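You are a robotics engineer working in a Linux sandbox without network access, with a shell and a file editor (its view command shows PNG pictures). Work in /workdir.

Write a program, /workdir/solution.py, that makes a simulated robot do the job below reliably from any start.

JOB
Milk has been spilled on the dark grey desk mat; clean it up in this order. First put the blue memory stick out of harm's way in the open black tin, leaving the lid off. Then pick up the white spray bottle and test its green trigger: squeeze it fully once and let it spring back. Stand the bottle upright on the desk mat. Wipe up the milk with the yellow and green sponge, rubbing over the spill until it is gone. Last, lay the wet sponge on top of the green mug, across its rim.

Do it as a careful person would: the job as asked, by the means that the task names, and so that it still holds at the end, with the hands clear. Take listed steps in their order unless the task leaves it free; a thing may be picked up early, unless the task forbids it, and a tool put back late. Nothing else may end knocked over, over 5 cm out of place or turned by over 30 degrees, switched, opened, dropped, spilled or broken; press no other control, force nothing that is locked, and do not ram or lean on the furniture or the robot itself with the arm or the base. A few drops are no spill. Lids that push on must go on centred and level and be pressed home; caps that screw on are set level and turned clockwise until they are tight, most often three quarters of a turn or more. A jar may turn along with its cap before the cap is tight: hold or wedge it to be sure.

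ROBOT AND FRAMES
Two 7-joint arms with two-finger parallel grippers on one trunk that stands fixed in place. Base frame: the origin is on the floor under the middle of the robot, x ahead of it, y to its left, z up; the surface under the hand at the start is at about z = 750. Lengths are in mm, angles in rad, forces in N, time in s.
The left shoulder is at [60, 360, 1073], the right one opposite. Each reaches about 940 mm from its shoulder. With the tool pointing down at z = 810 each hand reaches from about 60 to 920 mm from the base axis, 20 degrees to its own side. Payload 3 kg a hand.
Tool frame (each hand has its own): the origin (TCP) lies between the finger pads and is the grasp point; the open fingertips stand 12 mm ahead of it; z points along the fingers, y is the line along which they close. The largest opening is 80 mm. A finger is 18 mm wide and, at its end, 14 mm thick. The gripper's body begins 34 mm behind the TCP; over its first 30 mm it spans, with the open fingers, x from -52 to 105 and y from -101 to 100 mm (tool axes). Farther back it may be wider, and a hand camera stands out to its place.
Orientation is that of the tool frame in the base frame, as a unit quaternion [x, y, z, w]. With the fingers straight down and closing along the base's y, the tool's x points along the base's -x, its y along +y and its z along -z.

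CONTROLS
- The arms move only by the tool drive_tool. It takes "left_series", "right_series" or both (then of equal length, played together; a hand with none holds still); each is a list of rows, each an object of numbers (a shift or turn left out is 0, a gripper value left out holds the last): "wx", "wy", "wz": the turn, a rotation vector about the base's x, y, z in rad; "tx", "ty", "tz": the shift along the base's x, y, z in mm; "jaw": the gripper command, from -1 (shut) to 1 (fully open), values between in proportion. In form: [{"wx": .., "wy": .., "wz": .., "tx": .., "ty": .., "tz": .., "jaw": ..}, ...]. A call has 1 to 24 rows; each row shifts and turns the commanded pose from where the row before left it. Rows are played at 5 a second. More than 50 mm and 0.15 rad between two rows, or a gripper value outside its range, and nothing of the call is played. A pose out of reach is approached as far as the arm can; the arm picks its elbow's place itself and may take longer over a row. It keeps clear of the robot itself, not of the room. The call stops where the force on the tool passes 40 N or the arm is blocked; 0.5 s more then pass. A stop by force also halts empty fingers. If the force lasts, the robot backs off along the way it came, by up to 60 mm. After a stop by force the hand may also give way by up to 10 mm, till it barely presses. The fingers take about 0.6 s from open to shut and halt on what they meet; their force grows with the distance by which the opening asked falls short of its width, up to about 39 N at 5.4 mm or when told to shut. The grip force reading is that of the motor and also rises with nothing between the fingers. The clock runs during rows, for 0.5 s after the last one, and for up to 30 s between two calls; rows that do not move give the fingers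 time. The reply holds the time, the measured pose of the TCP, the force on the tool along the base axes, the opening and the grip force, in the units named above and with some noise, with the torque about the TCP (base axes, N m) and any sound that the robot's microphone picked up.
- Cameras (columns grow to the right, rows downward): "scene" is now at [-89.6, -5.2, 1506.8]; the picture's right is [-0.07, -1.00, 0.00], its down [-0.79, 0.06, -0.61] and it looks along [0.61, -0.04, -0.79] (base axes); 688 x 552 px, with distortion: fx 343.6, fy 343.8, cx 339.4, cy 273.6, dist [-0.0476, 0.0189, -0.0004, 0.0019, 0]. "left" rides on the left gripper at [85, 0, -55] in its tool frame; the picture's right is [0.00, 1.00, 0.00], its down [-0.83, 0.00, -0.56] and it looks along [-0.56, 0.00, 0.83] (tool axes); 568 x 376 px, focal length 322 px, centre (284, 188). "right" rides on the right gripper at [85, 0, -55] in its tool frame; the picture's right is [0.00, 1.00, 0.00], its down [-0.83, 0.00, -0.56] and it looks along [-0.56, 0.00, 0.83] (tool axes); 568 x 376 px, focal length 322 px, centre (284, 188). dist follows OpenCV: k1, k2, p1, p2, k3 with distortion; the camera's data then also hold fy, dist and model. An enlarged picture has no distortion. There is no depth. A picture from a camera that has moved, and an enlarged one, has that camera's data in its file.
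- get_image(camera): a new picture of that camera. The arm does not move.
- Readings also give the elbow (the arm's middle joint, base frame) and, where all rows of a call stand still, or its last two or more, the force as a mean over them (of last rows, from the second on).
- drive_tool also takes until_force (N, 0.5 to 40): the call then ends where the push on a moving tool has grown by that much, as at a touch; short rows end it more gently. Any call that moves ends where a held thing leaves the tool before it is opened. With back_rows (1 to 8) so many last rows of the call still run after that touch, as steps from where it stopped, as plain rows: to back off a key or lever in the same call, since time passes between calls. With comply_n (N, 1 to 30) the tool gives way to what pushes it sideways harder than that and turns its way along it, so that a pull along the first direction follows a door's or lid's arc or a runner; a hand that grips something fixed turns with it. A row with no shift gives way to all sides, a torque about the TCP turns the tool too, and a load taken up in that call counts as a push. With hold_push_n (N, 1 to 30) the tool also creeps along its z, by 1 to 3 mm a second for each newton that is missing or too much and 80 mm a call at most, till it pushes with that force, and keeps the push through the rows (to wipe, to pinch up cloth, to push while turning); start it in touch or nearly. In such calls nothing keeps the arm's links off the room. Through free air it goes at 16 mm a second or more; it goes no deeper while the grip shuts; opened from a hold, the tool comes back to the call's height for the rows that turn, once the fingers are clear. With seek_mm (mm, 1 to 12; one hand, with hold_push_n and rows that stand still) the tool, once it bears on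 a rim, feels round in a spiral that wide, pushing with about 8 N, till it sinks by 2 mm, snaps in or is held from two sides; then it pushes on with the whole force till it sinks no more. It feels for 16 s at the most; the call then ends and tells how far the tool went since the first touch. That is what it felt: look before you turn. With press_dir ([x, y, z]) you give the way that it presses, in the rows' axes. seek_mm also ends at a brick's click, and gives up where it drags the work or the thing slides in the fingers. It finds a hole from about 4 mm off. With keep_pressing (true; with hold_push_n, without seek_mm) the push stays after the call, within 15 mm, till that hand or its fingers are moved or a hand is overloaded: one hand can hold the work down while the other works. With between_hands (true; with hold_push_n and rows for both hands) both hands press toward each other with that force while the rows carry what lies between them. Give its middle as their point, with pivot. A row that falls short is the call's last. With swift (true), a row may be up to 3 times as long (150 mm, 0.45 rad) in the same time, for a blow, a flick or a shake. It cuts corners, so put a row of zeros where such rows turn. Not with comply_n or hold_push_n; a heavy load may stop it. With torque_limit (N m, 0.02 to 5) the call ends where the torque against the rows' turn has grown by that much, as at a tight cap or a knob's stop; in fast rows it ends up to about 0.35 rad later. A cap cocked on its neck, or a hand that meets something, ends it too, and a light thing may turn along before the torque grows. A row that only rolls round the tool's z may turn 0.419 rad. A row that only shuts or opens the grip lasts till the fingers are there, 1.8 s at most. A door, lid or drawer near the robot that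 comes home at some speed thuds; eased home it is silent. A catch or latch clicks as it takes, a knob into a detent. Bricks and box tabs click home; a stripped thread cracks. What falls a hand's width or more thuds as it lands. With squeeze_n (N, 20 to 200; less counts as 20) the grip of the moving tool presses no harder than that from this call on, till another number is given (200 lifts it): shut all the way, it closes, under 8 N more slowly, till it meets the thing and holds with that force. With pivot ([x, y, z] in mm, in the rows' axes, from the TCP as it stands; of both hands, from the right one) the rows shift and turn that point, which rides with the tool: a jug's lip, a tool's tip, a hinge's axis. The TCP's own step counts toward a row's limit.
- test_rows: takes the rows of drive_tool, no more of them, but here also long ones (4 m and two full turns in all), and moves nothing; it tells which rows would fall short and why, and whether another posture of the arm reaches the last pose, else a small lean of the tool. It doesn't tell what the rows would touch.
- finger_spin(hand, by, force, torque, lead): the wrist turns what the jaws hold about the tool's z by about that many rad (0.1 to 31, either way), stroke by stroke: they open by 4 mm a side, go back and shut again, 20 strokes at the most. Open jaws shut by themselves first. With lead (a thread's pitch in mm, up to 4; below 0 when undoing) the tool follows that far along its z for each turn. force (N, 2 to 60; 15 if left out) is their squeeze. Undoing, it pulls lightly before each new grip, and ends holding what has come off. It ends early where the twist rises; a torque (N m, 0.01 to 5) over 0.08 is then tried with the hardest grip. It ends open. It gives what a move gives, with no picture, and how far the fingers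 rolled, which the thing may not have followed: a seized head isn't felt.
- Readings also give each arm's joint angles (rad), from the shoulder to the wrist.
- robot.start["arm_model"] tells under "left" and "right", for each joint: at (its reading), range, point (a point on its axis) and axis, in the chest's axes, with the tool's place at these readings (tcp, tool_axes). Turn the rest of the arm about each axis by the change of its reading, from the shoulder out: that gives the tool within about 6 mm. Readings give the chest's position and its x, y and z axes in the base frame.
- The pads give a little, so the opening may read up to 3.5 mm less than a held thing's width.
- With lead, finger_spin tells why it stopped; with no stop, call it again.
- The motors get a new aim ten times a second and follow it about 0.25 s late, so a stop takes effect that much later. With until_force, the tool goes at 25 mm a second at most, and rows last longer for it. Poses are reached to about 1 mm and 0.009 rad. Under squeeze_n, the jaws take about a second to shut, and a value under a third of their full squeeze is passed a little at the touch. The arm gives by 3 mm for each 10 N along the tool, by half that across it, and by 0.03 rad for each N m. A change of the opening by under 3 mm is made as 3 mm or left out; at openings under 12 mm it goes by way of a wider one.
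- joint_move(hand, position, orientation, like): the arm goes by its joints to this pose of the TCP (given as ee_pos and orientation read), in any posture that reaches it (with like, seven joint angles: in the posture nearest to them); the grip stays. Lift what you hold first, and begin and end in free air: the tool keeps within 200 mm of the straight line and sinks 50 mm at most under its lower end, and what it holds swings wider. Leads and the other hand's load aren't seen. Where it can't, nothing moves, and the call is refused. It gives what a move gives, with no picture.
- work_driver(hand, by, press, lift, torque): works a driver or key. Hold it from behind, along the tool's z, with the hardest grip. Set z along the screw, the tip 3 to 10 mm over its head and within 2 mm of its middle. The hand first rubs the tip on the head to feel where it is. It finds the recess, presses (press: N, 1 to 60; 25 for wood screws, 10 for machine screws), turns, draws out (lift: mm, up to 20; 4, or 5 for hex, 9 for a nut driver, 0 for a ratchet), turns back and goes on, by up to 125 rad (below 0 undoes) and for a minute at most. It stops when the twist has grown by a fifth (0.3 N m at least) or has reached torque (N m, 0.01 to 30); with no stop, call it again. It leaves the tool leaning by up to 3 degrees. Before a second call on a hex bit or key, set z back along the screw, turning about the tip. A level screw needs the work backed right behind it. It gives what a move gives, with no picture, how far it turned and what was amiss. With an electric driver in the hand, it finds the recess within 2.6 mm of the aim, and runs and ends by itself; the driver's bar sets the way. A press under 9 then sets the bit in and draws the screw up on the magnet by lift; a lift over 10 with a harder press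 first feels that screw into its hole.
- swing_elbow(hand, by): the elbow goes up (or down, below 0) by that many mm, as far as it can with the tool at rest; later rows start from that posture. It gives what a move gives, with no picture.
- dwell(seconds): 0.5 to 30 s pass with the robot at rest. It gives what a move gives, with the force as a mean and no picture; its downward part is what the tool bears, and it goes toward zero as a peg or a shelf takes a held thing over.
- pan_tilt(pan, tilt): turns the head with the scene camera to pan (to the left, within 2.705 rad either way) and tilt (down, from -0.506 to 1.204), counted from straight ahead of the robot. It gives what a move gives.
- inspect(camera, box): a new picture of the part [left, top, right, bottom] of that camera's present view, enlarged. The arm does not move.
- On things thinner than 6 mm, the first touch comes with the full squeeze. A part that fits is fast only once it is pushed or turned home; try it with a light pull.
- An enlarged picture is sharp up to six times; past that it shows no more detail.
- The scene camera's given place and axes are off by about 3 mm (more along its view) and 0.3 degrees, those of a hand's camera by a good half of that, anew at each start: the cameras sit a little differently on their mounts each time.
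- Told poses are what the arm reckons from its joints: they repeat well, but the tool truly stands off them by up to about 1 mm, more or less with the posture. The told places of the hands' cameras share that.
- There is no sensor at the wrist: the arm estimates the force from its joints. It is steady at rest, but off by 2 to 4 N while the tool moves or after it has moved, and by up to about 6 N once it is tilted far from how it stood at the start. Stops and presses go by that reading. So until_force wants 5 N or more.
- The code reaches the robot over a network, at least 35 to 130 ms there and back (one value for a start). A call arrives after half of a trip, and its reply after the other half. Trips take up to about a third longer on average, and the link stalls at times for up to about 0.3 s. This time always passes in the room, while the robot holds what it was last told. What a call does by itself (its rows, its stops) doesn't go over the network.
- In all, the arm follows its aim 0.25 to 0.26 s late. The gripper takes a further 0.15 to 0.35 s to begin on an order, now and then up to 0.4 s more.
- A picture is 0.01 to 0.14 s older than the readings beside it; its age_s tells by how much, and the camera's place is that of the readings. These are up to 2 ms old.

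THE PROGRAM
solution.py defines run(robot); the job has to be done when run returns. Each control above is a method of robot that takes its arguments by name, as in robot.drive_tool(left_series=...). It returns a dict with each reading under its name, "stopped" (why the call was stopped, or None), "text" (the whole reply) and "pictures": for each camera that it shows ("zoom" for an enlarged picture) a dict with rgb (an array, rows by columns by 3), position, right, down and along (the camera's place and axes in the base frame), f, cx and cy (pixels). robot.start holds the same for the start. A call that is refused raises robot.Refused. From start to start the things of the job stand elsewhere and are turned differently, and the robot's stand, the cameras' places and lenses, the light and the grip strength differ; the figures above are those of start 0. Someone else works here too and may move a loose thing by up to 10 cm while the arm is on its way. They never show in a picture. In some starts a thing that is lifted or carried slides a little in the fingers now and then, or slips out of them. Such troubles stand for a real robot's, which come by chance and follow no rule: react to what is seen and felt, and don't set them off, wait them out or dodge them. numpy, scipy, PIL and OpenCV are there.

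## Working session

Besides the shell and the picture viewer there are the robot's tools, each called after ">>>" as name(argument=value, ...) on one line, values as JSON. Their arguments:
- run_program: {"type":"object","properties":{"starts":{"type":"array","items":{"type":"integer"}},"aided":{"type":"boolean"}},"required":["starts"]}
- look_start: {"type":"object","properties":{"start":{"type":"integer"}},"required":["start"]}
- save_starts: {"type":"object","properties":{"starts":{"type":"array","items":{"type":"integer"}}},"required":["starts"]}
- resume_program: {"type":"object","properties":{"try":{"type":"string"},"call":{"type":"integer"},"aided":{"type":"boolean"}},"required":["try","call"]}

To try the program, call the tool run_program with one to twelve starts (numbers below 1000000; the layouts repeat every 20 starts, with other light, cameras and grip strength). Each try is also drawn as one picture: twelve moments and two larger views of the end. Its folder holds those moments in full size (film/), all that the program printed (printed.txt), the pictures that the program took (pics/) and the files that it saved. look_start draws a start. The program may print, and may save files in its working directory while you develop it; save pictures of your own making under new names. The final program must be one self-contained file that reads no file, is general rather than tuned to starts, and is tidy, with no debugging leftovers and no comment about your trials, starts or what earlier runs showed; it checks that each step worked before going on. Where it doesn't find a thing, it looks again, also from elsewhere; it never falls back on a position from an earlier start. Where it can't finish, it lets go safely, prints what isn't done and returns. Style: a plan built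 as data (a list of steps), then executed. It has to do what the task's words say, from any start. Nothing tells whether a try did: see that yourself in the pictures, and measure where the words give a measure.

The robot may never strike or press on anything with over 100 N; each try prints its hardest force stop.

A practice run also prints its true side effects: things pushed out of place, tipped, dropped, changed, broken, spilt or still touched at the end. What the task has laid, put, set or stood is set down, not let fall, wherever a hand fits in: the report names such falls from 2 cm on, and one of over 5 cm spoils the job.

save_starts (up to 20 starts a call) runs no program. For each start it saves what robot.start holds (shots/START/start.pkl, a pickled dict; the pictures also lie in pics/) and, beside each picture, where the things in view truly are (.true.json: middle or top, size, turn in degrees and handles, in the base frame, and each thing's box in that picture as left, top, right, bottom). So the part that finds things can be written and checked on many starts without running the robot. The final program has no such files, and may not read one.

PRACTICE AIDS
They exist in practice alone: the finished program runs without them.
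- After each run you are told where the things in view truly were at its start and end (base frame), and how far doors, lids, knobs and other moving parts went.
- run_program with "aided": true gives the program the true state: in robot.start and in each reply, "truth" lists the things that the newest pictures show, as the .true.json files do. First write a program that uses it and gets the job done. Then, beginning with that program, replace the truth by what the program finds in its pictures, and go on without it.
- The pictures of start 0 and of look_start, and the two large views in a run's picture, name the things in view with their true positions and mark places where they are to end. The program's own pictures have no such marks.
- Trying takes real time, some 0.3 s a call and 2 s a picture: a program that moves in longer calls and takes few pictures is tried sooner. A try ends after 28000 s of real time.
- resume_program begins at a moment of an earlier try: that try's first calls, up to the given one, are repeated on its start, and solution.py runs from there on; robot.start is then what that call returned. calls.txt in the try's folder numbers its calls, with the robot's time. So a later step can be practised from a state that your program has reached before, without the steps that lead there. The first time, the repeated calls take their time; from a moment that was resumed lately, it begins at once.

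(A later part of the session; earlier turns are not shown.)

```bash
cd /workdir && sed -n 1,420p core.py
```

```text
"""Clean up spilled milk at a desk with a two-armed robot.

The memory stick goes into the tin, the spray bottle is tested and stood on the mat, the milk is
wiped up and the sponge is laid across the mug. Lengths are in mm, angles in rad, places in the base frame.

Things are found by fitting coloured models to the pictures, and the arms' ways are planned round them.
PLAN, at the end of the file, lists the steps. A step that sees or feels trouble raises a Setback; the
robot then frees its hands, looks at the desk afresh and tries that step again.
"""
from collections import namedtuple
from contextlib import suppress
from copy import copy
from itertools import product

import cv2
import numpy as np
from scipy.optimize import minimize
from scipy.spatial.transform import Rotation

DESK, MAT = 750.0, 754.0
MUG_HEIGHT, TIN_FLOOR, TIN_RIM = 95.0, 4.0, 17.0
UP = np.array([0.0, 0.0, 1.0])


class Setback(Exception):
    """A step did not work out and has to be tried again."""


class Pose(namedtuple("Pose", "pos rot")):
    """Where a thing or a tool is, and its axes as the columns of rot."""

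    @property
    def yaw(self):
        return np.arctan2(self.rot[1, 0], self.rot[0, 0])

    def apply(self, points):
        return self.pos + np.asarray(points) @ self.rot.T

    def compose(self, other):
        return Pose(self.apply(other.pos), self.rot @ other.rot)

    def inverse(self):
        return Pose(-self.pos @ self.rot, self.rot.T)

    def moved(self, step, pivot):
        """This pose turned about a pivot by the last three numbers of step and shifted by the first three."""
        turn = cv2.Rodrigues(np.array(step[3:], float))[0]
        return Pose(pivot + turn @ (self.pos - pivot) + step[:3], turn @ self.rot)


def level(pos, yaw=0.0):
    """An upright pose."""
    return Pose(np.array(pos, float), tool_axes(UP, heading(yaw)))


def heading(yaw):
    return np.array([np.cos(yaw), np.sin(yaw), 0.0])


def tool_axes(z, x):
    return np.column_stack([x, np.cross(z, x), z])


def down(yaw, pitch=0.0, roll=0.0):
    """Fingers down with the hand camera on the side of yaw, then leaned about the tool's y and x."""
    return tool_axes(-UP, heading(yaw)) @ Rotation.from_euler("yx", [pitch, roll]).as_matrix()


def wrapped(angle, period=2 * np.pi):
    return (angle + period / 2) % period - period / 2


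def distance(a, b):
    return np.linalg.norm(a - b)


# ---------------------------------------------------------------- the arms' geometry

# The right arm; the left one is its mirror image. A link is (offset, length, twist in quarter turns).
SHOULDER = np.array([60.0, -360.0, 1073.0])
MIRROR = np.array([1.0, -1.0, 1.0, 1.0])
LINKS = [(0, 0, 0), (0, 0, -1), (0, 316, 1), (82.5, 0, 1), (-82.5, 384, -1), (0, 0, 1), (88, 0, 1)]
SENSE = np.array([1.0, 1, 1, -1, 1, -1, 1])
ZERO = np.array([0, 0, 0, 0, 0, np.pi, np.pi])
FLANGE_TO_TCP = 207.0
LOW = np.array([-2.862, -1.728, -2.862, 0.105, -2.862, -0.576, -3.648])
HIGH = np.array([2.862, 1.728, 2.862, 3.037, 2.862, 3.124, 2.077])

# The hull of the right arm as balls (link, x, y, z, radius); link 6 is the tool frame.
HULL = np.array(
    [(1, 0, 0, -65, 64), (1, 0, 0, 0, 72), (1, 0, 0, 65, 64), (2, 0, 0, -230, 65), (2, 0, 0, -155, 62),
     (2, 0, 0, -80, 60), (2, 82, 52, 0, 60), (2, 82, 15, 0, 60), (2, 35, 30, -30, 58),
     (3, 0, 0, 15, 60), (3, 0, 0, 52, 60), (3, -82, 95, 0, 58), (3, -82, 60, 0, 58), (3, -40, 30, 30, 58),
     (4, 0, 0, -250, 56), (4, 0, 0, -215, 56), (4, 0, 35, -180, 50), (4, 0, 68, -150, 42),
     (4, 0, 85, 0, 50), (4, 0, 45, 0, 50),
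     (5, 0, 0, 0, 50), (5, 45, 0, 5, 50), (5, 88, -15, 0, 48), (5, 88, 40, 0, 48),
     (6, 0, 0, -128, 47), (6, 0, -55, -122, 32), (6, 0, 55, -122, 32), (6, 85, 0, -57, 22),
     (6, 55, 0, -85, 18), (6, -36, 0, -52, 18), (6, 0, -88, -46, 14), (6, 0, 88, -46, 14)]
    + [(4, x, y, z, 29) for x in (-14, 14) for y, z in ((92, -118), (98, -85), (100, -50))]
    + [(6, 0, y, z, 31) for y in (-72, -36, 0, 36, 72) for z in (-64, -95)], float)


def link_frames(hand, q):
    """The seven link frames, the last being the tool's, for any array of joint angles."""
    angle = np.asarray(q, float) * SENSE + ZERO
    frame = np.eye(4)
    frame[:3, 3] = SHOULDER
    frames = []
    for i, (a, d, twist) in enumerate(LINKS):
        c, s, flat = np.cos(angle[..., i]), np.sin(angle[..., i]), 1 - abs(twist)
        step = np.zeros(c.shape + (4, 4))
        step[..., :3, 0] = np.stack([c, s * flat, s * twist], -1)
        step[..., :3, 1] = np.stack([-s, c * flat, c * twist], -1)
        step[..., 2], step[..., 3] = (0, -twist, flat, 0), (a, -d * twist, d * flat, 1)
        frame = frame @ step
        frames.append(frame)
    frame[..., :3, 3] += FLANGE_TO_TCP * frame[..., :3, 2]
    frames = np.stack(frames, -3)
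    return frames * np.outer(MIRROR, MIRROR) if hand == "left" else frames


def finger_balls(opening):
    return [(0, side * (opening / 2 + out), z, r) for side in (-1, 1) for out, z, r in ((7, 1, 12), (15, -20, 13))]


def hull_balls(hand, q, extra):
    """Centres and radii of the arm's hull, with extra balls (x, y, z, radius) that ride with the tool."""
    table = np.vstack([HULL] + [np.r_[6, ball] for ball in extra])
    local = np.c_[table[:, 1:4], np.ones(len(table))]
    if hand == "left":
        local[:len(HULL)] *= MIRROR
    frames = link_frames(hand, q)[..., table[:, 0].astype(int), :3, :]
    return np.einsum("...ij,...j->...i", frames, local), table[:, 4]


def block(centre, size, yaw=0.0, rounding=0.0):
    """An obstacle: an upright box whose upright edges may be rounded."""
    return (*centre, size[0] / 2 - rounding, size[1] / 2 - rounding, size[2] / 2, yaw, rounding)


def gap(centres, radii, blocks):
    """The least distance of any of the balls from any of the blocks; below zero they overlap."""
    least = np.inf
    for x, y, z, half_x, half_y, half_z, yaw, rounding in blocks:
        dx, dy, c, s = centres[..., 0] - x, centres[..., 1] - y, np.cos(yaw), np.sin(yaw)
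        a, b = abs(c * dx + s * dy) - half_x, abs(c * dy - s * dx) - half_y
        side = np.hypot(np.maximum(a, 0), np.maximum(b, 0)) + np.minimum(np.maximum(a, b), 0) - rounding
        over = abs(centres[..., 2] - z) - half_z
        apart = np.hypot(np.maximum(side, 0), np.maximum(over, 0)) + np.minimum(np.maximum(side, over), 0)
        least = np.minimum(least, (apart - radii).min(-1))
    return least


def reach(hand, q, pos, rot, rounds=3, frozen=()):
    """Joint angles for a tool pose by the least motion from q, as drive_tool finds them, and whether it is reached."""
    q = np.array(q, float)
    sense = SENSE * (-1 if hand == "left" else 1)
    sense[list(frozen)] = 0
    for remaining in range(rounds, -1, -1):
        frames = link_frames(hand, q)
        tool = frames[..., 6, :3, :]
        twist = np.cross(tool[..., :3], np.broadcast_to(rot, tool[..., :3].shape), axis=-2).sum(-1) / 2
        error = np.concatenate([(pos - tool[..., 3]) / 300, twist], -1)
        if remaining:
            axes = frames[..., :3, 2] * sense[:, None]
            jacobian = np.concatenate([np.cross(axes, tool[..., None, :, 3] - frames[..., :3, 3]) / 300, axes], -1)
            square = np.swapaxes(jacobian, -1, -2) @ jacobian + 1e-4 * np.eye(6)
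            step = (jacobian @ np.linalg.solve(square, error[..., None]))[..., 0]
            q += step / np.maximum(1, abs(step).max(-1, keepdims=True) / 0.4)
    there = ((tool[..., :3] * rot).sum((-1, -2)) > 2.9) & (np.linalg.norm(error, axis=-1) < 0.005)
    return q, there & (q > LOW + 0.1).all(-1) & (q < HIGH - 0.1).all(-1)


def postures(hand, pos, rot, swivels):
    """Joint angles for each tool pose, with the upper arm turned to the swivel that goes with it."""
    own = pos * (MIRROR[:3] if hand == "left" else 1) - SHOULDER
    q = np.tile([0, 0.3, 0, 2.0, 0, 0.85, 0], (len(pos), 1))
    q[:, 2] = swivels
    q[:, 0] = np.arctan2(own[:, 1], own[:, 0]) - 0.9 * swivels
    turn = np.swapaxes(link_frames(hand, q)[:, 6, :3, :3], 1, 2) @ rot
    roll = np.arctan2(turn[:, 1, 0] - turn[:, 0, 1], turn[:, 0, 0] + turn[:, 1, 1])
    q[:, 6] = -roll if hand == "left" else roll
    q, _ = reach(hand, q, pos, rot, 14, frozen=[2])
    middle = (LOW[6] + HIGH[6]) / 2
    q[:, 6] = wrapped(q[:, 6] - middle) + middle
    return reach(hand, q, pos, rot, 0)


def route(start, goal, clearance, scale, toll, random, margin=35.0):
    """Waypoints from start to goal that keep clear, by refining random detours. None if there is no way.

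    scale is a sizeable step in each coordinate; toll rates points that are clear but unwelcome."""
    def rate(vias, samples):
        knots = np.concatenate([np.tile(start, (len(vias), 1, 1)), vias, np.tile(goal, (len(vias), 1, 1))], 1)
        share = np.linspace(0, 1, samples)[:, None]
        path = (knots[:, :-1, None] * (1 - share) + knots[:, 1:, None] * share).reshape(len(vias), -1, len(start))
        room = clearance(path)
        length = np.linalg.norm(np.diff(knots, axis=1) / scale, axis=-1).sum(1)
        crowding = np.maximum(0, margin - room) ** 2 / 100 + np.maximum(0, needed + 2 - room) * 3
        return length + (crowding + toll(path)).mean(1), room.min(1)

    needed = min(0.6 * margin, clearance(start) - 5, clearance(goal) - 5)
    straight = start + np.outer([1 / 3, 2 / 3], goal - start)
    if rate(straight[None], 20)[1][0] >= min(margin, clearance(start) - 2, clearance(goal) - 2):
        return [goal]
    for boldness in (0.5, 1.0, 1.5, 2.0):
        best, spread = straight[None], boldness * np.array([scale, scale])
        for _ in range(14):
            tried = np.concatenate([best, best[random.integers(len(best), size=90)]
                                    + spread * random.normal(size=(90, *straight.shape))])
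            best, spread = tried[np.argsort(rate(tried, 10)[0])[:8]], spread * 0.8
        safe = rate(best, 40)[1] >= needed
        if safe.any():
            return [*best[safe.argmax()], goal]
    return None


def legs(start, way, longest):
    """Waypoints with more put in between, so that no coordinate changes by more than longest on one leg."""
    return [a + share * (b - a) for a, b in zip([start, *way], way)
            for share in np.linspace(0, 1, int((abs(b - a) / longest).max()) + 2)[1:]]


# ---------------------------------------------------------------- what the things look like

def brick(x, y, z):
    """All points with these coordinates."""
    return np.array(list(product(x, y, z)), float)


def ring(z, half_x, half_y=None, power=1.0):
    """A level outline: an ellipse, or with a power under one a rounded rectangle."""
    angle = np.linspace(0, 2 * np.pi, 16, endpoint=False)
    c, s = np.cos(angle), np.sin(angle)
    return np.c_[half_x * np.sign(c) * abs(c) ** power, (half_y or half_x) * np.sign(s) * abs(s) ** power, 0 * c + z]


def rounded(z, half_x, half_y, radius):
    """A level rectangle with round corners."""
    angle = np.radians([a + b for a in (0, 90, 180, 270) for b in (1, 30, 60, 89)])
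    c, s = np.cos(angle), np.sin(angle)
    return np.c_[np.sign(c) * (half_x - radius) + radius * c, np.sign(s) * (half_y - radius) + radius * s, 0 * c + z]


def slab(profile, half_y):
    """An upright plate with a profile in x and z."""
    return np.array([(x, y, z) for x, z in profile for y in (-half_y, half_y)], float)


def both_fingers(parts, opening):
    return [(colour, (points + (0, opening / 2, 0)) * (1, side, 1)) for colour, points in parts for side in (-1, 1)]


def placed(shape, pose):
    return [(colour, pose.apply(points)) for colour, points in shape]


def points_of(shape):
    return np.vstack([points for _, points in shape])


# A shape is a list of convex parts (colour, corner points). The stick and the sponge have their origin in
# their middle, the others in their foot; x points to the plug, the nozzle or the handle.
STICK = [("blue", brick((-28, 16), (-9, 9), (-3, 4))), ("steel", brick((16, 28), (-6, 6), (-2.3, 2.3)))]
SPONGE = [("yellow", np.r_[rounded(-16, 45, 30, 6), rounded(8, 45, 30, 6)]),
          ("green", np.r_[rounded(8, 45, 30, 6), rounded(16, 45, 30, 6)])]
TIN = [("wood", rounded(0, 59, 41.5, 22)), ("black", np.r_[rounded(0, 45, 27.5, 11), rounded(17, 47, 29.5, 12)])]
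MUG = [("green", np.r_[ring(2, 37), ring(95, 39)]), ("grey", ring(95, 38)),
       ("green", slab([(38, 73), (38, 82), (68, 78), (62, 71)], 6)),
       ("green", slab([(68, 78), (62, 71), (64, 42), (77, 55), (70, 34)], 6)),
       ("green", slab([(64, 42), (70, 34), (38, 20), (38, 29)], 6))]
NECK = [("white", np.r_[ring(180, 14), ring(209, 14)]), ("trim", np.r_[ring(209, 17), ring(228, 17)]),
        ("green", np.r_[ring(228, 11), ring(238, 11)])]
NOZZLE = [("trim", brick((44, 56.5), (-7.7, 7.7), (253, 267.5)))]
TRIGGER = [("trim", slab([(31, 245), (40, 247), (46, 221), (39, 219)], 7)),
           ("trim", slab([(39, 219), (46, 221), (44, 201), (38, 201)], 7))]
BOTTLE = NECK + NOZZLE + TRIGGER + [
    ("label", np.r_[ring(4, 52, 28, 0.75), ring(95, 53, 29, 0.75)]),
    ("white", np.r_[ring(95, 53, 29, 0.75), ring(118, 50, 27, 0.8), ring(180, 14)]),
    ("white", slab([(-39, 230), (-35, 228), (-18, 239), (-18, 266), (-27, 265), (-33, 257)], 11.5)),
    ("white", slab([(-18, 239), (0, 239), (44, 248), (44, 267), (41, 270), (-18, 266)], 11.5))]
# The mat's front right corner, with the bare desk along it and the red bar of the mat's logo.
CORNER = [("wood", brick((-11, 200), (-30, 0), (0,))), ("wood", brick((-11, 0), (0, 300), (0,))),
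          ("mat", brick((0, 200), (0, 25), (0, 4))), ("mat", brick((0, 20), (25, 300), (0, 4))),
          ("red", brick((25, 50), (39, 47), (4,)))]
# In the tool frame: a finger with room to spare, and the side of its tip that faces the hand camera.
FINGER = [("", brick((-10, 10), (0, 15), (-9, 12))),
          ("", np.r_[brick((-10, 10), (3, 17), (-6,)), brick((-12, 12), (8, 30), (-36,))])]
FINGERTIP = [("dark", brick((9,), (0.3, 9.7), (-6.8, 8))), ("light", brick((9,), (9.7, 14.3), (-6.8, 8)))]
BALL = np.r_[ring(0, 1), ring(0.7, 0.7), ring(-0.7, 0.7), [UP, -UP]]

# What stays where it is, as boxes (lowest and highest corner) measured from the mat's front right corner.
ROOM = {"wall": ((16, -900, 0), (900, -464, 2000)), "shelf": ((408, -305, 0), (900, 1300, 910)),
        "monitor": ((415, -520, 1005), (900, 1300, 1400)), "speaker": ((506, -470, 0), (900, -296, 1100)),
        "cable": ((283, -264, 750), (401, -238, 880)), "hub": ((243, -286, 750), (365, -222, 776)),
        "mouse": ((98, 121, 750), (226, 205, 795)), "keyboard": ((195, 244, 750), (380, 800, 788))}


# ---------------------------------------------------------------- seeing

def colour_evidence(levels):
    """For each colour a map of how much each pixel speaks for it (1 is a clear yes) or against it."""
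    def all_of(*terms):
        return np.clip(np.min(terms, 0), -1, 1)

    def ramp(*knots):
        return np.interp(light, *zip(*knots)).astype(np.float32)

    r, g, b = cv2.split(levels)
    light = (r + g + b) / 3
    # The desk's wood is the warmest large surface, which tells the camera's colour cast.
    cast = np.clip(np.percentile((r - b) * (abs(light - 4.85) < 0.55), 92) - 0.38, -0.12, 0.15)
    r, b = r - cast / 2, b + cast / 2
    warm, lush = r - b, g - (r + b) / 2
    glare = ramp((5.2, 0), (5.45, 0.13))
    green = all_of((lush - 0.13) / 0.08, (g - r - 0.07) / 0.08, (g - b) / 0.08)
    yellow = all_of((lush - 0.2) / 0.08, (light - 3.3) / 0.3, (g - b - 0.3) / 0.1, (r - g + 0.15) / 0.08)
    sponge = np.maximum(green, yellow)
    warm_enough = ramp((4.0, 0.2), (4.6, 0.1), (5.2, 0.1), (5.45, 0))
    wood = all_of((warm - warm_enough) / 0.1, (light - 3.7) / 0.25, -sponge, (0.6 - r + g) / 0.1)
    red = all_of((r - g - 0.5) / 0.15, (b - g + 0.15) / 0.1)
    grey = all_of((0.27 - glare - warm) / 0.1, (warm + 0.35) / 0.1, -green)
    white = all_of(grey, ramp((3.5, -1), (4.0, -0.1), (4.5, 0.1), (4.9, 1)))
    pure, span = all_of((-warm - 0.6) / 0.2, (b - g - 0.3) / 0.1, (b - g - (g - r) / 2) / 0.1), np.ones((15, 15))
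    pale = all_of(cv2.dilate(pure, span), (b - g - 0.1) / 0.1)
    blue = np.maximum(cv2.morphologyEx(pure, cv2.MORPH_CLOSE, span), pale)
    dark = all_of((cv2.GaussianBlur(light, (0, 0), 10) - light) / 0.2)
    return {"green": green, "trim": 3 * green, "yellow": yellow, "wood": wood, "mat": -wood, "red": 4 * red,
            "grey": np.maximum(white, np.minimum(sponge, -0.3)), "white": white, "label": np.maximum(white, sponge),
            "blue": blue, "steel": all_of(-wood, -blue, np.maximum(0, light - 3.9) / 0.4), "dark": dark, "light": -dark,
            "black": all_of(-wood, -sponge, np.maximum(0, 4.9 - light) / 0.3) - 8 * np.maximum(red, 0)}


def summed(image, mask):
    """The sum of an image over a mask, and the size of the mask."""
    mask = mask.view(np.uint8)
    return cv2.countNonZero(mask) * np.array([cv2.mean(image, mask)[0], 1])


class View:
    """A picture with its camera, and with what stands in the way in it."""

    def __init__(self, picture, trust):
        self.eye, self.focus, self.trust = np.array(picture["position"]), picture["f"], trust
        self.axes = np.array([picture["right"], picture["down"], picture["along"]])
        self.centre = np.array([picture["cx"], picture["cy"]]) - 0.5
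        levels = np.log(cv2.GaussianBlur(picture["rgb"].astype(np.float32), (0, 0), 0.7) + 8)
        self.light, self.evidence = levels.mean(2), colour_evidence(levels)
        steps = [abs(np.roll(levels, -1, axis) - levels).max(2) for axis in (0, 1)]
        self.edges = [cv2.GaussianBlur(np.tanh(10 * step), (0, 0), 1.0) for step in steps]
        self.hidden_from = np.full_like(self.light, 1e5)

    def project(self, points):
        """The pixels of points, and their depths."""
        local = (points - self.eye) @ self.axes.T
        depth = np.maximum(local[..., 2], 5)
        return self.centre + self.focus * local[..., :2] / depth[..., None], depth

    def outlines(self, parts):
        """Colour, outline in sixteenths of a pixel and distance of each part, from back to front."""
        found = []
        for colour, points in parts:
            pixels, depth = self.project(points)
            away = np.inf if colour == "wood" else distance(points.mean(0), self.eye)
            if depth.min() > 5:
                found.append((colour, cv2.convexHull((16 * pixels).astype(np.int32)), away))
        return sorted(found, key=lambda part: -part[2])

    def behind(self, parts):
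        """The same view with these parts standing in the way."""
        view, cover = copy(self), np.full_like(self.light, 1e5)
        for _, outline, away in self.outlines(parts):
            cv2.fillConvexPoly(cover, outline, away, shift=4)
        view.hidden_from = np.minimum(self.hidden_from, cv2.erode(cover, np.ones((5, 5))))
        return view

    def sample(self, image, points):
        """What an image shows at a table of points; zero where they are out of sight."""
        pixels = self.project(points)[0].astype(np.float32)
        seen = cv2.remap(self.hidden_from, pixels, None, cv2.INTER_NEAREST) > np.linalg.norm(points - self.eye, axis=-1)
        return cv2.remap(image, pixels, None, cv2.INTER_LINEAR) * seen

    def rate(self, parts):
        """How parts fit the picture: colour evidence and area in sight, edge evidence and length in sight."""
        outlines = self.outlines(parts)
        corners = np.vstack([outline[:, 0] for _, outline, _ in outlines] or [(-99, -99)]) // 16
        low, high = (np.clip(end, 0, self.light.shape[::-1]) for end in (corners.min(0) - 1, corners.max(0) + 3))
        if (low >= high).any():
            return np.zeros(4)
        window, colours = np.s_[low[1]:high[1], low[0]:high[0]], sorted({part[0] for part in outlines})
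        labels = np.zeros((high - low)[::-1], np.uint8)
        for colour, outline, _ in outlines:
            cv2.fillConvexPoly(labels, outline - 16 * low, colours.index(colour) + 1, shift=4)
        middle = points_of(parts).mean(0)
        seen = self.hidden_from[window] > distance(middle, self.eye)
        colour_fit = sum(summed(self.evidence[colour][window], (labels == number + 1) & seen)
                         for number, colour in enumerate(colours))
        if "wood" in colours:
            labels[labels == colours.index("wood") + 1] = 0
        edge_fit = sum(summed(edges[window], (np.roll(labels, -1, axis) != labels) & seen)
                       for axis, edges in enumerate(self.edges))
        pixel = self.project(middle)[1] / self.focus
        return np.r_[colour_fit * pixel ** 2, edge_fit * pixel]


def merit(views, shape, pose):
    """How well a shape at a pose explains the colours and edges in some views."""
    parts = placed(shape, pose)
    colour, _, edge, length = sum(view.trust * view.rate(parts) for view in views)
    return colour + 10 * edge - 3 * length


def match(views, shape, pose):
    """The mean evidence for a shape at a pose, and how many square mm of it are in sight."""
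    colour, area = sum(view.rate(placed(shape, pose)) for view in views)[:2]
    return colour / max(area, 1), area


def refine(views, shape, pose, freedoms, pivot=None, effort=40):
    """The pose near a given one that fits the views best. Freedoms are steps (shift, turn) that it may take."""
```

```bash
cd /workdir && sed -n 420,870p core.py
```

```text
    """The pose near a given one that fits the views best. Freedoms are steps (shift, turn) that it may take."""
    def shifted(amounts):
        return pose.moved(amounts @ freedoms, pose.pos if pivot is None else pivot)

    simplex = np.r_[np.zeros((1, len(freedoms))), np.eye(len(freedoms))]
    options = dict(initial_simplex=simplex, maxfev=effort * len(freedoms), xatol=0.02, fatol=np.inf)
    return shifted(minimize(lambda amounts: -merit(views, shape, shifted(amounts)), simplex[0],
                            method="Nelder-Mead", options=options).x)


def best_fit(views, shape, poses, freedoms, pivot=None):
    """The best pose that refining any of several guesses leads to."""
    for keep, effort, scale in ((3, 8, 1), (1, 25, 0.5), (1, 40, 0.25)):
        poses = [refine(views, shape, pose, scale * freedoms, pivot, effort) for pose in poses]
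        poses = sorted(poses, key=lambda pose: -merit(views, shape, pose))[:keep]
    return poses[0]


def level_grid(low, high, spacing):
    return brick(*(np.arange(low[i], high[i] + 1, spacing) for i in (0, 1)), low[2:])


def guesses(views, shape, grid, spacing, yaws, count=8):
    """Poses on a grid of places whose parts fall on the right colours, unlike one another."""
    votes = np.zeros((len(yaws), len(grid)))
    for (colour, points), (turn, yaw) in product(shape, enumerate(yaws)):
        probes, middle = points[np.linspace(0, len(points) - 1, 7).astype(int)], points.mean(0)
        if colour != "wood":
            probes = middle + 0.6 * (np.r_[probes, [middle]] - middle)
        table = grid[:, None] + level((0, 0, 0), yaw).apply(probes)
        weight = np.prod(np.sort(np.ptp(points, axis=0))[1:]) ** 0.5
        votes[turn] += weight * sum(view.sample(view.evidence[colour], table).mean(1) for view in views)
    poses = []
    for _ in range(count):
        turn, cell = np.unravel_index(votes.argmax(), votes.shape)
        poses.append(level(grid[cell], yaws[turn]))
        close = np.linalg.norm(grid - grid[cell], axis=1) < 3.5 * spacing
        votes[np.ix_(abs(wrapped(yaws - yaws[turn])) < 0.7, close)] = -np.inf
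    return poses


def level_freedoms(step):
    """How a thing can move on the desk: along x, along y, and about the upright."""
    return np.diag([step, step, 0, 0, 0, 0.2])[[0, 1, 5]]


def slip_freedoms(tool):
    """How a thing can move between the fingers: downward, about the line that joins them, and across."""
    return np.array([np.r_[4 * UP, 0, 0, 0], np.r_[0, 0, 0, 0.06 * tool.rot[:, 1]], np.r_[4 * tool.rot[:, 0], 0, 0, 0]])


# ---------------------------------------------------------------- moving

def grip_row(opening):
    return {"jaw": opening / 40 - 1}


class Arm:
    """One arm: its readings, its moves and what it holds."""

    def __init__(self, job, hand):
        self.job, self.hand = job, hand
        self.held, self.seat = None, None  # the name of the thing in the fingers, and its pose in the tool frame
        self.lean = None  # how the tool leaned when it took that thing
        self.camera_errors = []

    def reading(self, name):
        return self.job.reading[f"{self.hand}_{name}"]

    pos = property(lambda self: np.array(self.reading("ee_pos")))
    tool = property(lambda self: Pose(self.pos, Rotation.from_quat(self.reading("orientation")).as_matrix()))
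    q = property(lambda self: np.array(self.reading("joint angles")))
    width = property(lambda self: self.reading("gripper_width"))
    grip = property(lambda self: self.reading("grasp_force"))
    load = property(lambda self: self.tool.compose(self.seat))

    def parts(self, with_load=True):
        """The arm and what it holds, as they stand in the way of a camera."""
        parts = [("", centre + 1.1 * radius * BALL) for centre, radius in zip(*hull_balls(self.hand, self.q, []))]
        if self.held and with_load:
            parts += placed([("", 1.15 * points) for _, points in THINGS[self.held].shape], self.load)
        return parts + placed(both_fingers(FINGER, self.width), self.tool)

    def blocks(self, but=None):
        return self.job.blocks(without=(self.held, but))

    def calibrate(self, view):
        """Measure how far the hand camera sits off its told place from where it shows the fingertips."""
        tool = self.tool
        across = np.cross(tool.pos - view.eye, tool.rot[:, 1])
        freedoms = np.c_[[tool.rot[:, 1], across / np.linalg.norm(across)], np.zeros((2, 3))]
        tried = [tool.moved(step @ freedoms, tool.pos) for step in product((-2, 0, 2), (-4, -2, 0, 2, 4))]
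        seen = best_fit([view], both_fingers(FINGERTIP, self.width), tried, freedoms)
        self.camera_errors.append((seen.pos - tool.pos) @ tool.rot)

    def check_hold(self):
        """Raise a setback if the fingers have lost their hold on what they carry."""
        def slack():
            return self.width < 4 or self.grip < 3

        if self.held and slack():
            # Fingers that are still closing may catch the thing again, further along.
            self.job.call("dwell", seconds=1.5)
            if not slack():
                raise Setback(f"the {self.held} slid in the fingers")
            lost, self.held = self.held, None
            raise Setback(f"the {lost} slipped out of the fingers")

    def command(self, name, **arguments):
        """Give a command that moves the arm; returns why it stopped, or None."""
        stopped = self.job.call(name, **arguments)["stopped"]
        self.job.right.check_hold()
        return stopped

    def drive(self, rows, **options):
        """Play any number of rows; returns why they stopped, or None."""
        for first in range(0, len(rows), 24):
            series = [{key: float(value) for key, value in row.items()} for row in rows[first:first + 24]]
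            stopped = self.command("drive_tool", **{f"{self.hand}_series": series}, **options)
            if stopped:
                return stopped
        return None

    def line(self, pos, rot=None, step=25.0, **options):
        shift = pos - self.pos
        turn = np.zeros(3) if rot is None else Rotation.from_matrix(rot @ self.tool.rot.T).as_rotvec()
        count = int(np.ceil(max(1, np.linalg.norm(shift) / step, np.linalg.norm(turn) / 0.1)))
        row = dict(zip(("tx", "ty", "tz", "wx", "wy", "wz"), np.r_[shift, turn] / count))
        return self.drive([row] * count, **options)

    @staticmethod
    def insist(move):
        """Make a move, again if it ended only because a soft thing shifted in the fingers; returns why it stopped."""
        for _ in range(5):
            stopped = move()
            if not stopped or "left the tool" not in stopped:
                break
        return stopped

    def glide(self, pos, rot=None, step=25.0):
        """Go straight to a pose through free air."""
        stopped = self.insist(lambda: self.line(pos, rot, step))
        if stopped or distance(self.pos, pos) > 12:
            raise Setback(f"the {self.hand} arm did not get through: {stopped or 'out of reach'}")

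    def feel(self, pos, rot=None):
        """Go slowly to a pose, or as far as a light touch; one that comes early has to be felt twice."""
        for _ in range(6):
            start = self.pos
            touched = self.insist(lambda: self.line(pos, rot, 3.0, until_force=6.0))
            if not touched or min(distance(self.pos, start), distance(self.pos, pos)) < 4:
                break

    def jaws(self, opening):
        self.drive([grip_row(opening), {}, {}])

    def clearance(self, q, blocks):
        """How far the arm and its load keep from some blocks and from the desk in any array of postures."""
        extra = finger_balls(self.width)
        if self.held:
            extra += [(*self.seat.apply(ball[:3]), ball[3]) for ball in THINGS[self.held].balls]
        centres, radii = hull_balls(self.hand, q, extra)
        over_desk = (centres[..., 2] - radii)[..., :len(HULL)].min(-1) - MAT
        return np.minimum(gap(centres, radii, blocks), over_desk)

    def rehearse(self, poses, blocks):
        """The least clearance on straight moves through some poses; below zero if the arm can't follow."""
        q, room = self.q, np.inf
        for start, end in zip([self.tool, *poses], poses):
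            step = np.r_[end.pos - start.pos, Rotation.from_matrix(end.rot @ start.rot.T).as_rotvec()]
            count = int(max(np.linalg.norm(step[:3]) / 20, np.linalg.norm(step[3:]) / 0.1)) + 1
            for share in np.arange(1, count + 1) / count:
                q, there = reach(self.hand, q, *start.moved(share * step, start.pos))
                room = min(room, self.clearance(q, blocks) if there else -1)
        return room

    def rise(self, height, blocks):
        """Go straight up toward a height, as far as there is room."""
        for z in np.arange(height, self.pos[2] + 15, -30):
            if self.rehearse([Pose(np.r_[self.pos[:2], z], self.tool.rot)], blocks) > 10:
                self.glide(np.r_[self.pos[:2], z], step=35)
                break

    def choose(self, poses, blocks, rise=0.0, tolls=0.0):
        """The best of some poses, each to be reached along the fingers from rise away, and the posture out there."""
        swivels = np.linspace(-1.2, 1.2, 9)
        number = np.repeat(np.arange(len(poses)), len(swivels))
        pos, rot = (np.array(part)[number] for part in zip(*poses))
        q, fine = postures(self.hand, pos, rot, np.tile(swivels, len(poses)))
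        room = self.clearance(q, blocks)
        for height in np.linspace(0, rise, int(rise // 30) + 2)[1:]:
            q, there = reach(self.hand, q, pos - height * rot[:, :, 2], rot, 2)
            fine, room = fine & there, np.minimum(room, self.clearance(q, blocks))
        worth = np.minimum(room, 35) - np.broadcast_to(tolls, len(poses))[number]
        worth -= 2 * abs(q[:, 2]) + abs(q - self.q).max(1)
        if not (fine & (room > 2)).any():
            raise Setback("there is no room for the hand")
        best = np.where(fine & (room > 2), worth, -np.inf).argmax()
        return poses[number[best]], q[best]

    def travel(self, goal):
        """Go by the joints to a posture, round everything that is known and no higher than need be with a load."""
        def height(q):
            return link_frames(self.hand, q)[..., 6, 2, 3]

        def toll(q):
            strain = 100 * np.maximum(0, np.maximum(LOW + 0.1 - q, q - HIGH + 0.1)).sum(-1)
            return strain + bool(self.held) * np.maximum(0, height(q) - max(height(self.q), height(goal))) / 30

        scale = np.array([0.4] * 6 + [0.8])
        blocks = self.blocks() + [block((600, 0, DESK - 40), (2000, 3000, 100))]
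        way = route(self.q, goal, lambda q: self.clearance(q, blocks), scale, toll, self.job.random)
        if way is None:
            raise Setback(f"there is no free way for the {self.hand} arm")
        for q in legs(self.q, way, 2.2 * scale):
            tool = link_frames(self.hand, q)[6]
            aim = dict(hand=self.hand, like=q.tolist(), position=tool[:3, 3].tolist(),
                       orientation=Rotation.from_matrix(tool[:3, :3]).as_quat().tolist())
            stopped = self.insist(lambda: self.command("joint_move", **aim))
            if stopped:
                raise Setback(f"the {self.hand} arm did not get through: {stopped}")

    def go(self, *poses):
        """Go to whichever of some poses in free air suits the arm, the first being the most welcome."""
        self.travel(self.choose(poses, self.blocks(), tolls=5.0 * np.arange(len(poses)))[1])

    def take(self, name, opening, least, most):
        """Close the fingers on a thing and check by their width that they have it."""
        before = min(self.width, 80)
        self.jaws(opening)
        self.job.call("dwell", seconds=0.5)
        if not least < self.width < most or self.grip < 3:
            self.jaws(before)
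            raise Setback(f"the fingers missed the {name}")
        self.lean = down(self.tool.yaw).T @ self.tool.rot
        # The fingers have centred the thing and turned its nearest side flat against them.
        seat = self.tool.inverse().compose(self.job.known.pop(name))
        askew = Rotation.align_vectors([(0, 1, 0)], [max([*seat.rot.T, *-seat.rot.T], key=lambda axis: axis[1])])[0]
        self.held, self.seat = name, Pose(seat.pos * (1, 0, 1), askew.as_matrix() @ seat.rot)

    def release(self, opening, rise):
        """Let go of the held thing and back off upward."""
        self.job.known[self.held], self.held = self.load, None
        self.jaws(opening)
        self.glide(self.pos + rise * UP)


# ---------------------------------------------------------------- keeping track of the desk

# rests: the ways a thing can stand or lie; spacing: of the grid it is sought on; least: the evidence that proves it;
# boxes (middle, size, rounding): what the arm keeps clear of; balls (x, y, z, radius): the same while it is carried.
Thing = namedtuple("Thing", "shape rests spacing least boxes balls")
ON_SIDE, UPSIDE_DOWN = Rotation.from_euler("x", [[np.pi / 2], [np.pi]]).as_matrix()
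THINGS = {
    "bottle": Thing(BOTTLE, [level((0, 0, 0))], 12, 0.55,
                    [((0, 0, 65), (106, 58, 130), 24), ((0, 0, 150), (82, 48, 40), 20), ((0, 0, 198), (44, 38, 56), 18),
                     ((9, 0, 248), (100, 25, 44), 6), ((42, 0, 215), (16, 14, 30), 0)],
                    [(x, 0, z, 29) for x in (-25, 0, 25) for z in (24, 60, 100)]),
    "mug": Thing(MUG, [level((0, 0, 0))], 12, 0.5,
                 [((0, 0, 48), (80, 80, 96), 40), ((0, 0, 55), (156, 16, 70), 0)], []),
    "sponge": Thing(SPONGE, [level((0, 0, 16)), Pose(30 * UP, ON_SIDE), Pose(16 * UP, UPSIDE_DOWN)], 10, 0.6,
                    [((0, 0, 0), (90, 60, 32), 0)], [(x, 0, 0, 22) for x in (-28, 0, 28)]),
    "tin": Thing(TIN, [level((0, 0, 0))], 8, 0.67, [], []),
    "stick": Thing(STICK, [level((0, 0, 4)), Pose(9 * UP, ON_SIDE)], 5, 0.3, [], [(x, 0, 0, 10) for x in (-20, 0, 20)]),
}
YAWS = np.radians(np.arange(0, 360, 20))
# Places for the right hand to look down from, measured from the mat's corner.
LOOKOUTS = [(30, -224, 1150), (130, -320, 1150), (110, -40, 1150), (90, 200, 1150)]
# The part of the mat that is watched for milk, in cells of 2 mm, measured from its corner.
MAT_CELLS = np.stack([*np.meshgrid(np.arange(0, 380, 2.0), np.arange(0, 460, 2.0), indexing="ij"),
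                      np.full((190, 230), MAT)], -1)


class Job:
    """The robot, and all that has been seen and done so far."""

    def __init__(self, robot):
        self.robot, self.reading = robot, robot.start
        self.left, self.right = Arm(self, "left"), Arm(self, "right")
        self.corner, self.known, self.hand_view = None, {}, None
        self.spill, self.dirty = (np.zeros(MAT_CELLS.shape[:2], bool) for _ in range(2))
        self.head_error = np.zeros(3)
        self.setbacks, self.random = 0, np.random.default_rng(0)

    def call(self, name, **arguments):
        """Use one of the robot's controls and keep its readings."""
        try:
            reply = getattr(self.robot, name)(**arguments)
        except self.robot.Refused as refusal:
            raise Setback(f"{name} was refused: {refusal}") from None
        if "clock" in reply:
            self.reading = reply
        return reply

    def look(self, arm, at_load=False):
        """A view from an arm's hand camera, of the desk or of what the right hand holds."""
        view = View(self.call("get_image", camera=arm.hand)["pictures"][arm.hand], 2.5)
        if not arm.held and 20 < arm.width < 30:
            arm.calibrate(view)
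        if arm.camera_errors:
            view.eye -= arm.tool.rot @ np.median(arm.camera_errors, 0)
        return view.behind(self.left.parts() + self.right.parts(with_load=not at_load))

    def look_from_head(self, target, radius):
        """An enlarged view of what lies within a radius of a target."""
        camera = self.robot.start["pictures"]["scene"]
        x, y, z = way = target - camera["position"]
        self.call("pan_tilt", pan=float(np.arctan2(y, x)), tilt=float(min(1.2, np.arctan2(-z, np.hypot(x, y)))))
        half = min(camera["f"] * radius / np.linalg.norm(way), 280)
        box = [int(camera[middle] + side * half * share)
               for side in (-1, 1) for middle, share in (("cx", 1), ("cy", 0.8))]
        view = View(self.call("inspect", camera="scene", box=box)["pictures"]["zoom"], 1.0)
        view.eye -= self.head_error
        return view.behind(self.left.parts() + self.right.parts())

    def look_over_desk(self):
        return self.look_from_head(self.corner + (170, -50, 800), 520)

    def in_the_way(self, but=None):
        """The parts of the things that may hide others."""
        return [part for name, pose in self.known.items() if name != but and THINGS[name].boxes
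                for part in placed(THINGS[name].shape, pose)]

    def blocks(self, without=()):
        """What an arm keeps clear of. While the bottle's place is unknown, that is anywhere it could stand."""
        poses = {**self.known, **({self.right.held: self.right.load} if self.right.held else {})}
        boxes = [*ROOM.values()] + ([] if "bottle" in poses else [((-20, -470, DESK), (400, 450, DESK + 275))])
        blocks = [block(self.corner + np.add(low, high) / 2, np.subtract(high, low)) for low, high in boxes]
        return blocks + [block(pose.apply(middle), size, pose.yaw, rounding) for name, pose in poses.items()
                         if name not in without for middle, size, rounding in THINGS[name].boxes]

    def on_mat(self, points):
        inward = np.asarray(points) - self.corner
        return bool(np.all(inward[..., :2] > 0) and np.all(inward[..., :2] < (380, 880)))

    def ground(self, name, pos):
        """The height of what a thing would rest on at a place."""
        mug, tin = self.known.get("mug"), self.known.get("tin")
        if name == "sponge" and mug and distance(pos[:2], mug.pos[:2]) < 40:
            return mug.pos[2] + MUG_HEIGHT
        if name == "stick" and tin and (abs(tin.inverse().apply(pos))[:2] < (45, 28)).all():
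            return tin.pos[2] + TIN_FLOOR
        return MAT if self.on_mat(pos) else DESK

    def find_corner(self, views, around, span):
        """The mat's corner as some views show it, or None."""
        grid = level_grid(np.r_[around[:2] - span, DESK], around + span, 5)
        pose = best_fit(views, CORNER, guesses(views, CORNER, grid, 5, YAWS[:1]), level_freedoms(5)[:2])
        evidence, area = match(views, CORNER, pose)
        return pose.pos * (1, 1, 0) if evidence > 0.45 and area > 9000 else None

    def find(self, name, views, span=None):
        """Look for a thing all over the desk, or within a span of where it was; forget it if it is not there."""
        thing, before = THINGS[name], self.known.pop(name, None)
        views = [view.behind(self.in_the_way(but=name)) for view in views]
        low, high = self.corner + (5, -465, DESK), self.corner + (400, 450, DESK)
        if span:
            low, high = np.r_[before.pos[:2] - span, self.ground(name, before.pos)], before.pos + span
        grid, found = level_grid(low, high, thing.spacing), []
        if not span:
            grid = grid[gap(grid[:, None], 0, self.blocks(without=THINGS)[:len(ROOM)]) > 0]
        for rest in thing.rests:
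            shape, freedoms = placed(thing.shape, rest), level_freedoms(thing.spacing)
            poses = guesses(views, shape, grid, thing.spacing, YAWS)
            if before:
                poses.append(level(np.r_[before.pos[:2], self.ground(name, before.pos)], before.yaw))
            if name == "sponge" and "mug" in self.known:
                poses += [level(self.known["mug"].pos + MUG_HEIGHT * UP, yaw) for yaw in YAWS[:9:3]]
            pose = best_fit(views, shape, poses, freedoms)
            pose = refine(views, shape, level(np.r_[pose.pos[:2], self.ground(name, pose.pos)], pose.yaw), freedoms / 3)
            found.append(pose.compose(rest))
        pose = max(found, key=lambda pose: merit(views, thing.shape, pose))
        evidence, area = match(views, thing.shape, pose)
        footprint = np.prod(np.ptp(points_of(thing.shape), axis=0)[:2])
        if evidence > thing.least * (0.6 if span else 1) and area > 0.4 * footprint:
            self.known[name] = pose

    def need(self, name):
        if name not in self.known:
            raise Setback(f"the {name} is not to be seen")
        return self.known[name]

    def align_cameras(self, head_view):
        """Take the mat's corner from the hand camera, and correct the head camera until it agrees."""
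        by_hand, by_head = (self.find_corner([view], self.corner, 30) for view in (self.hand_view, head_view))
        if by_hand is not None and by_head is not None:
            self.corner = by_hand
            self.head_error += by_head - by_hand
            head_view.eye -= by_head - by_hand

    def survey(self, names):
        """Find some things anew, from further places as long as one of them is missing."""
        views, wanted = [], [name for name in names if name != self.right.held]
        for lookout in LOOKOUTS:
            self.right.go(*[Pose(self.corner + lookout, down(np.pi + turn)) for turn in (0, 0.4, -0.4)])
            self.hand_view = self.look(self.right)
            views += [self.hand_view, self.look_over_desk()]
            if not self.head_error.any():
                self.align_cameras(views[-1])
            for name in wanted:
                self.find(name, views)
            if all(name in self.known for name in wanted):
                break

    def check_obstacles(self, view):
        """Raise a setback if a view shows that the bottle or the mug is no longer where it was."""
        for name in {"bottle", "mug"} & set(self.known):
            views, shape, pose = [view.behind(self.in_the_way(but=name))], THINGS[name].shape, self.known[name]
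            if match(views, shape, pose)[1] > 5000:
                seen = refine(views, shape, pose, level_freedoms(8)[:2])
                evidence = match(views, shape, seen)[0]
                if evidence < -0.25 or (evidence > 0.3 and distance(seen.pos, pose.pos) > 25):
                    raise Setback(f"the {name} is no longer where it was")

    def look_for_milk(self):
        """Mark the cells of the mat that show milk: thick and white, or as a sharp-edged film by the spill."""
        def near(mask, cells):
            return cv2.dilate(mask.view(np.uint8), np.ones((2 * cells + 1,) * 2)) > 0

        def opened(image, cells):
            return cv2.morphologyEx(image, cv2.MORPH_OPEN, np.ones((cells, cells)))

        view = self.look_from_head(self.corner + (170, 150, MAT), 300)
        corner = self.find_corner([view], self.corner, 25)
        if corner is None:
            raise Setback("the mat's corner is not to be seen")
        clutter = [("", corner + brick(*zip(*ROOM[name]))) for name in ("mouse", "keyboard")]
        light = view.behind(clutter + self.in_the_way()).sample(view.light, corner + MAT_CELLS)
        x, y, _ = np.moveaxis(MAT_CELLS, -1, 0)
        logo = (abs(x - 37) < 18) & (abs(y - 102) < 80)
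        plain = ~near(light == 0, 3) & ~logo & (np.minimum(x, y) > 8) & (x + y > 36)
        if plain[self.spill].sum() < 0.7 * self.spill.sum():
            raise Setback("the spill is hidden from the camera")
        usual = np.median(light[plain])
        light = cv2.GaussianBlur(np.where(plain, light, usual), (0, 0), 0.8)
        thick = opened(light, 2) > usual + 0.55
        patches = cv2.connectedComponents(near(thick | self.spill, 10).view(np.uint8))[1]
        thick &= patches == np.bincount(patches[self.spill if self.spill.any() else thick], minlength=1).argmax()
        self.spill |= thick
        sharp = light - cv2.erode(light, np.ones((4, 4))) > 0.1
        film = opened(light - opened(light, 45), 3) > 0.12
        self.dirty |= near(thick | (film & sharp & ~near(~plain, 3) & near(self.spill, 12)), 2)


# ---------------------------------------------------------------- picking up and setting down

def hover(job, name, options, rise):
    """Bring the right hand over a thing and look at it closely; returns the tool pose for the work on it.

    options gives, for the thing's pose, the tool poses that would do and how unwelcome each is."""
    arm = job.right
```

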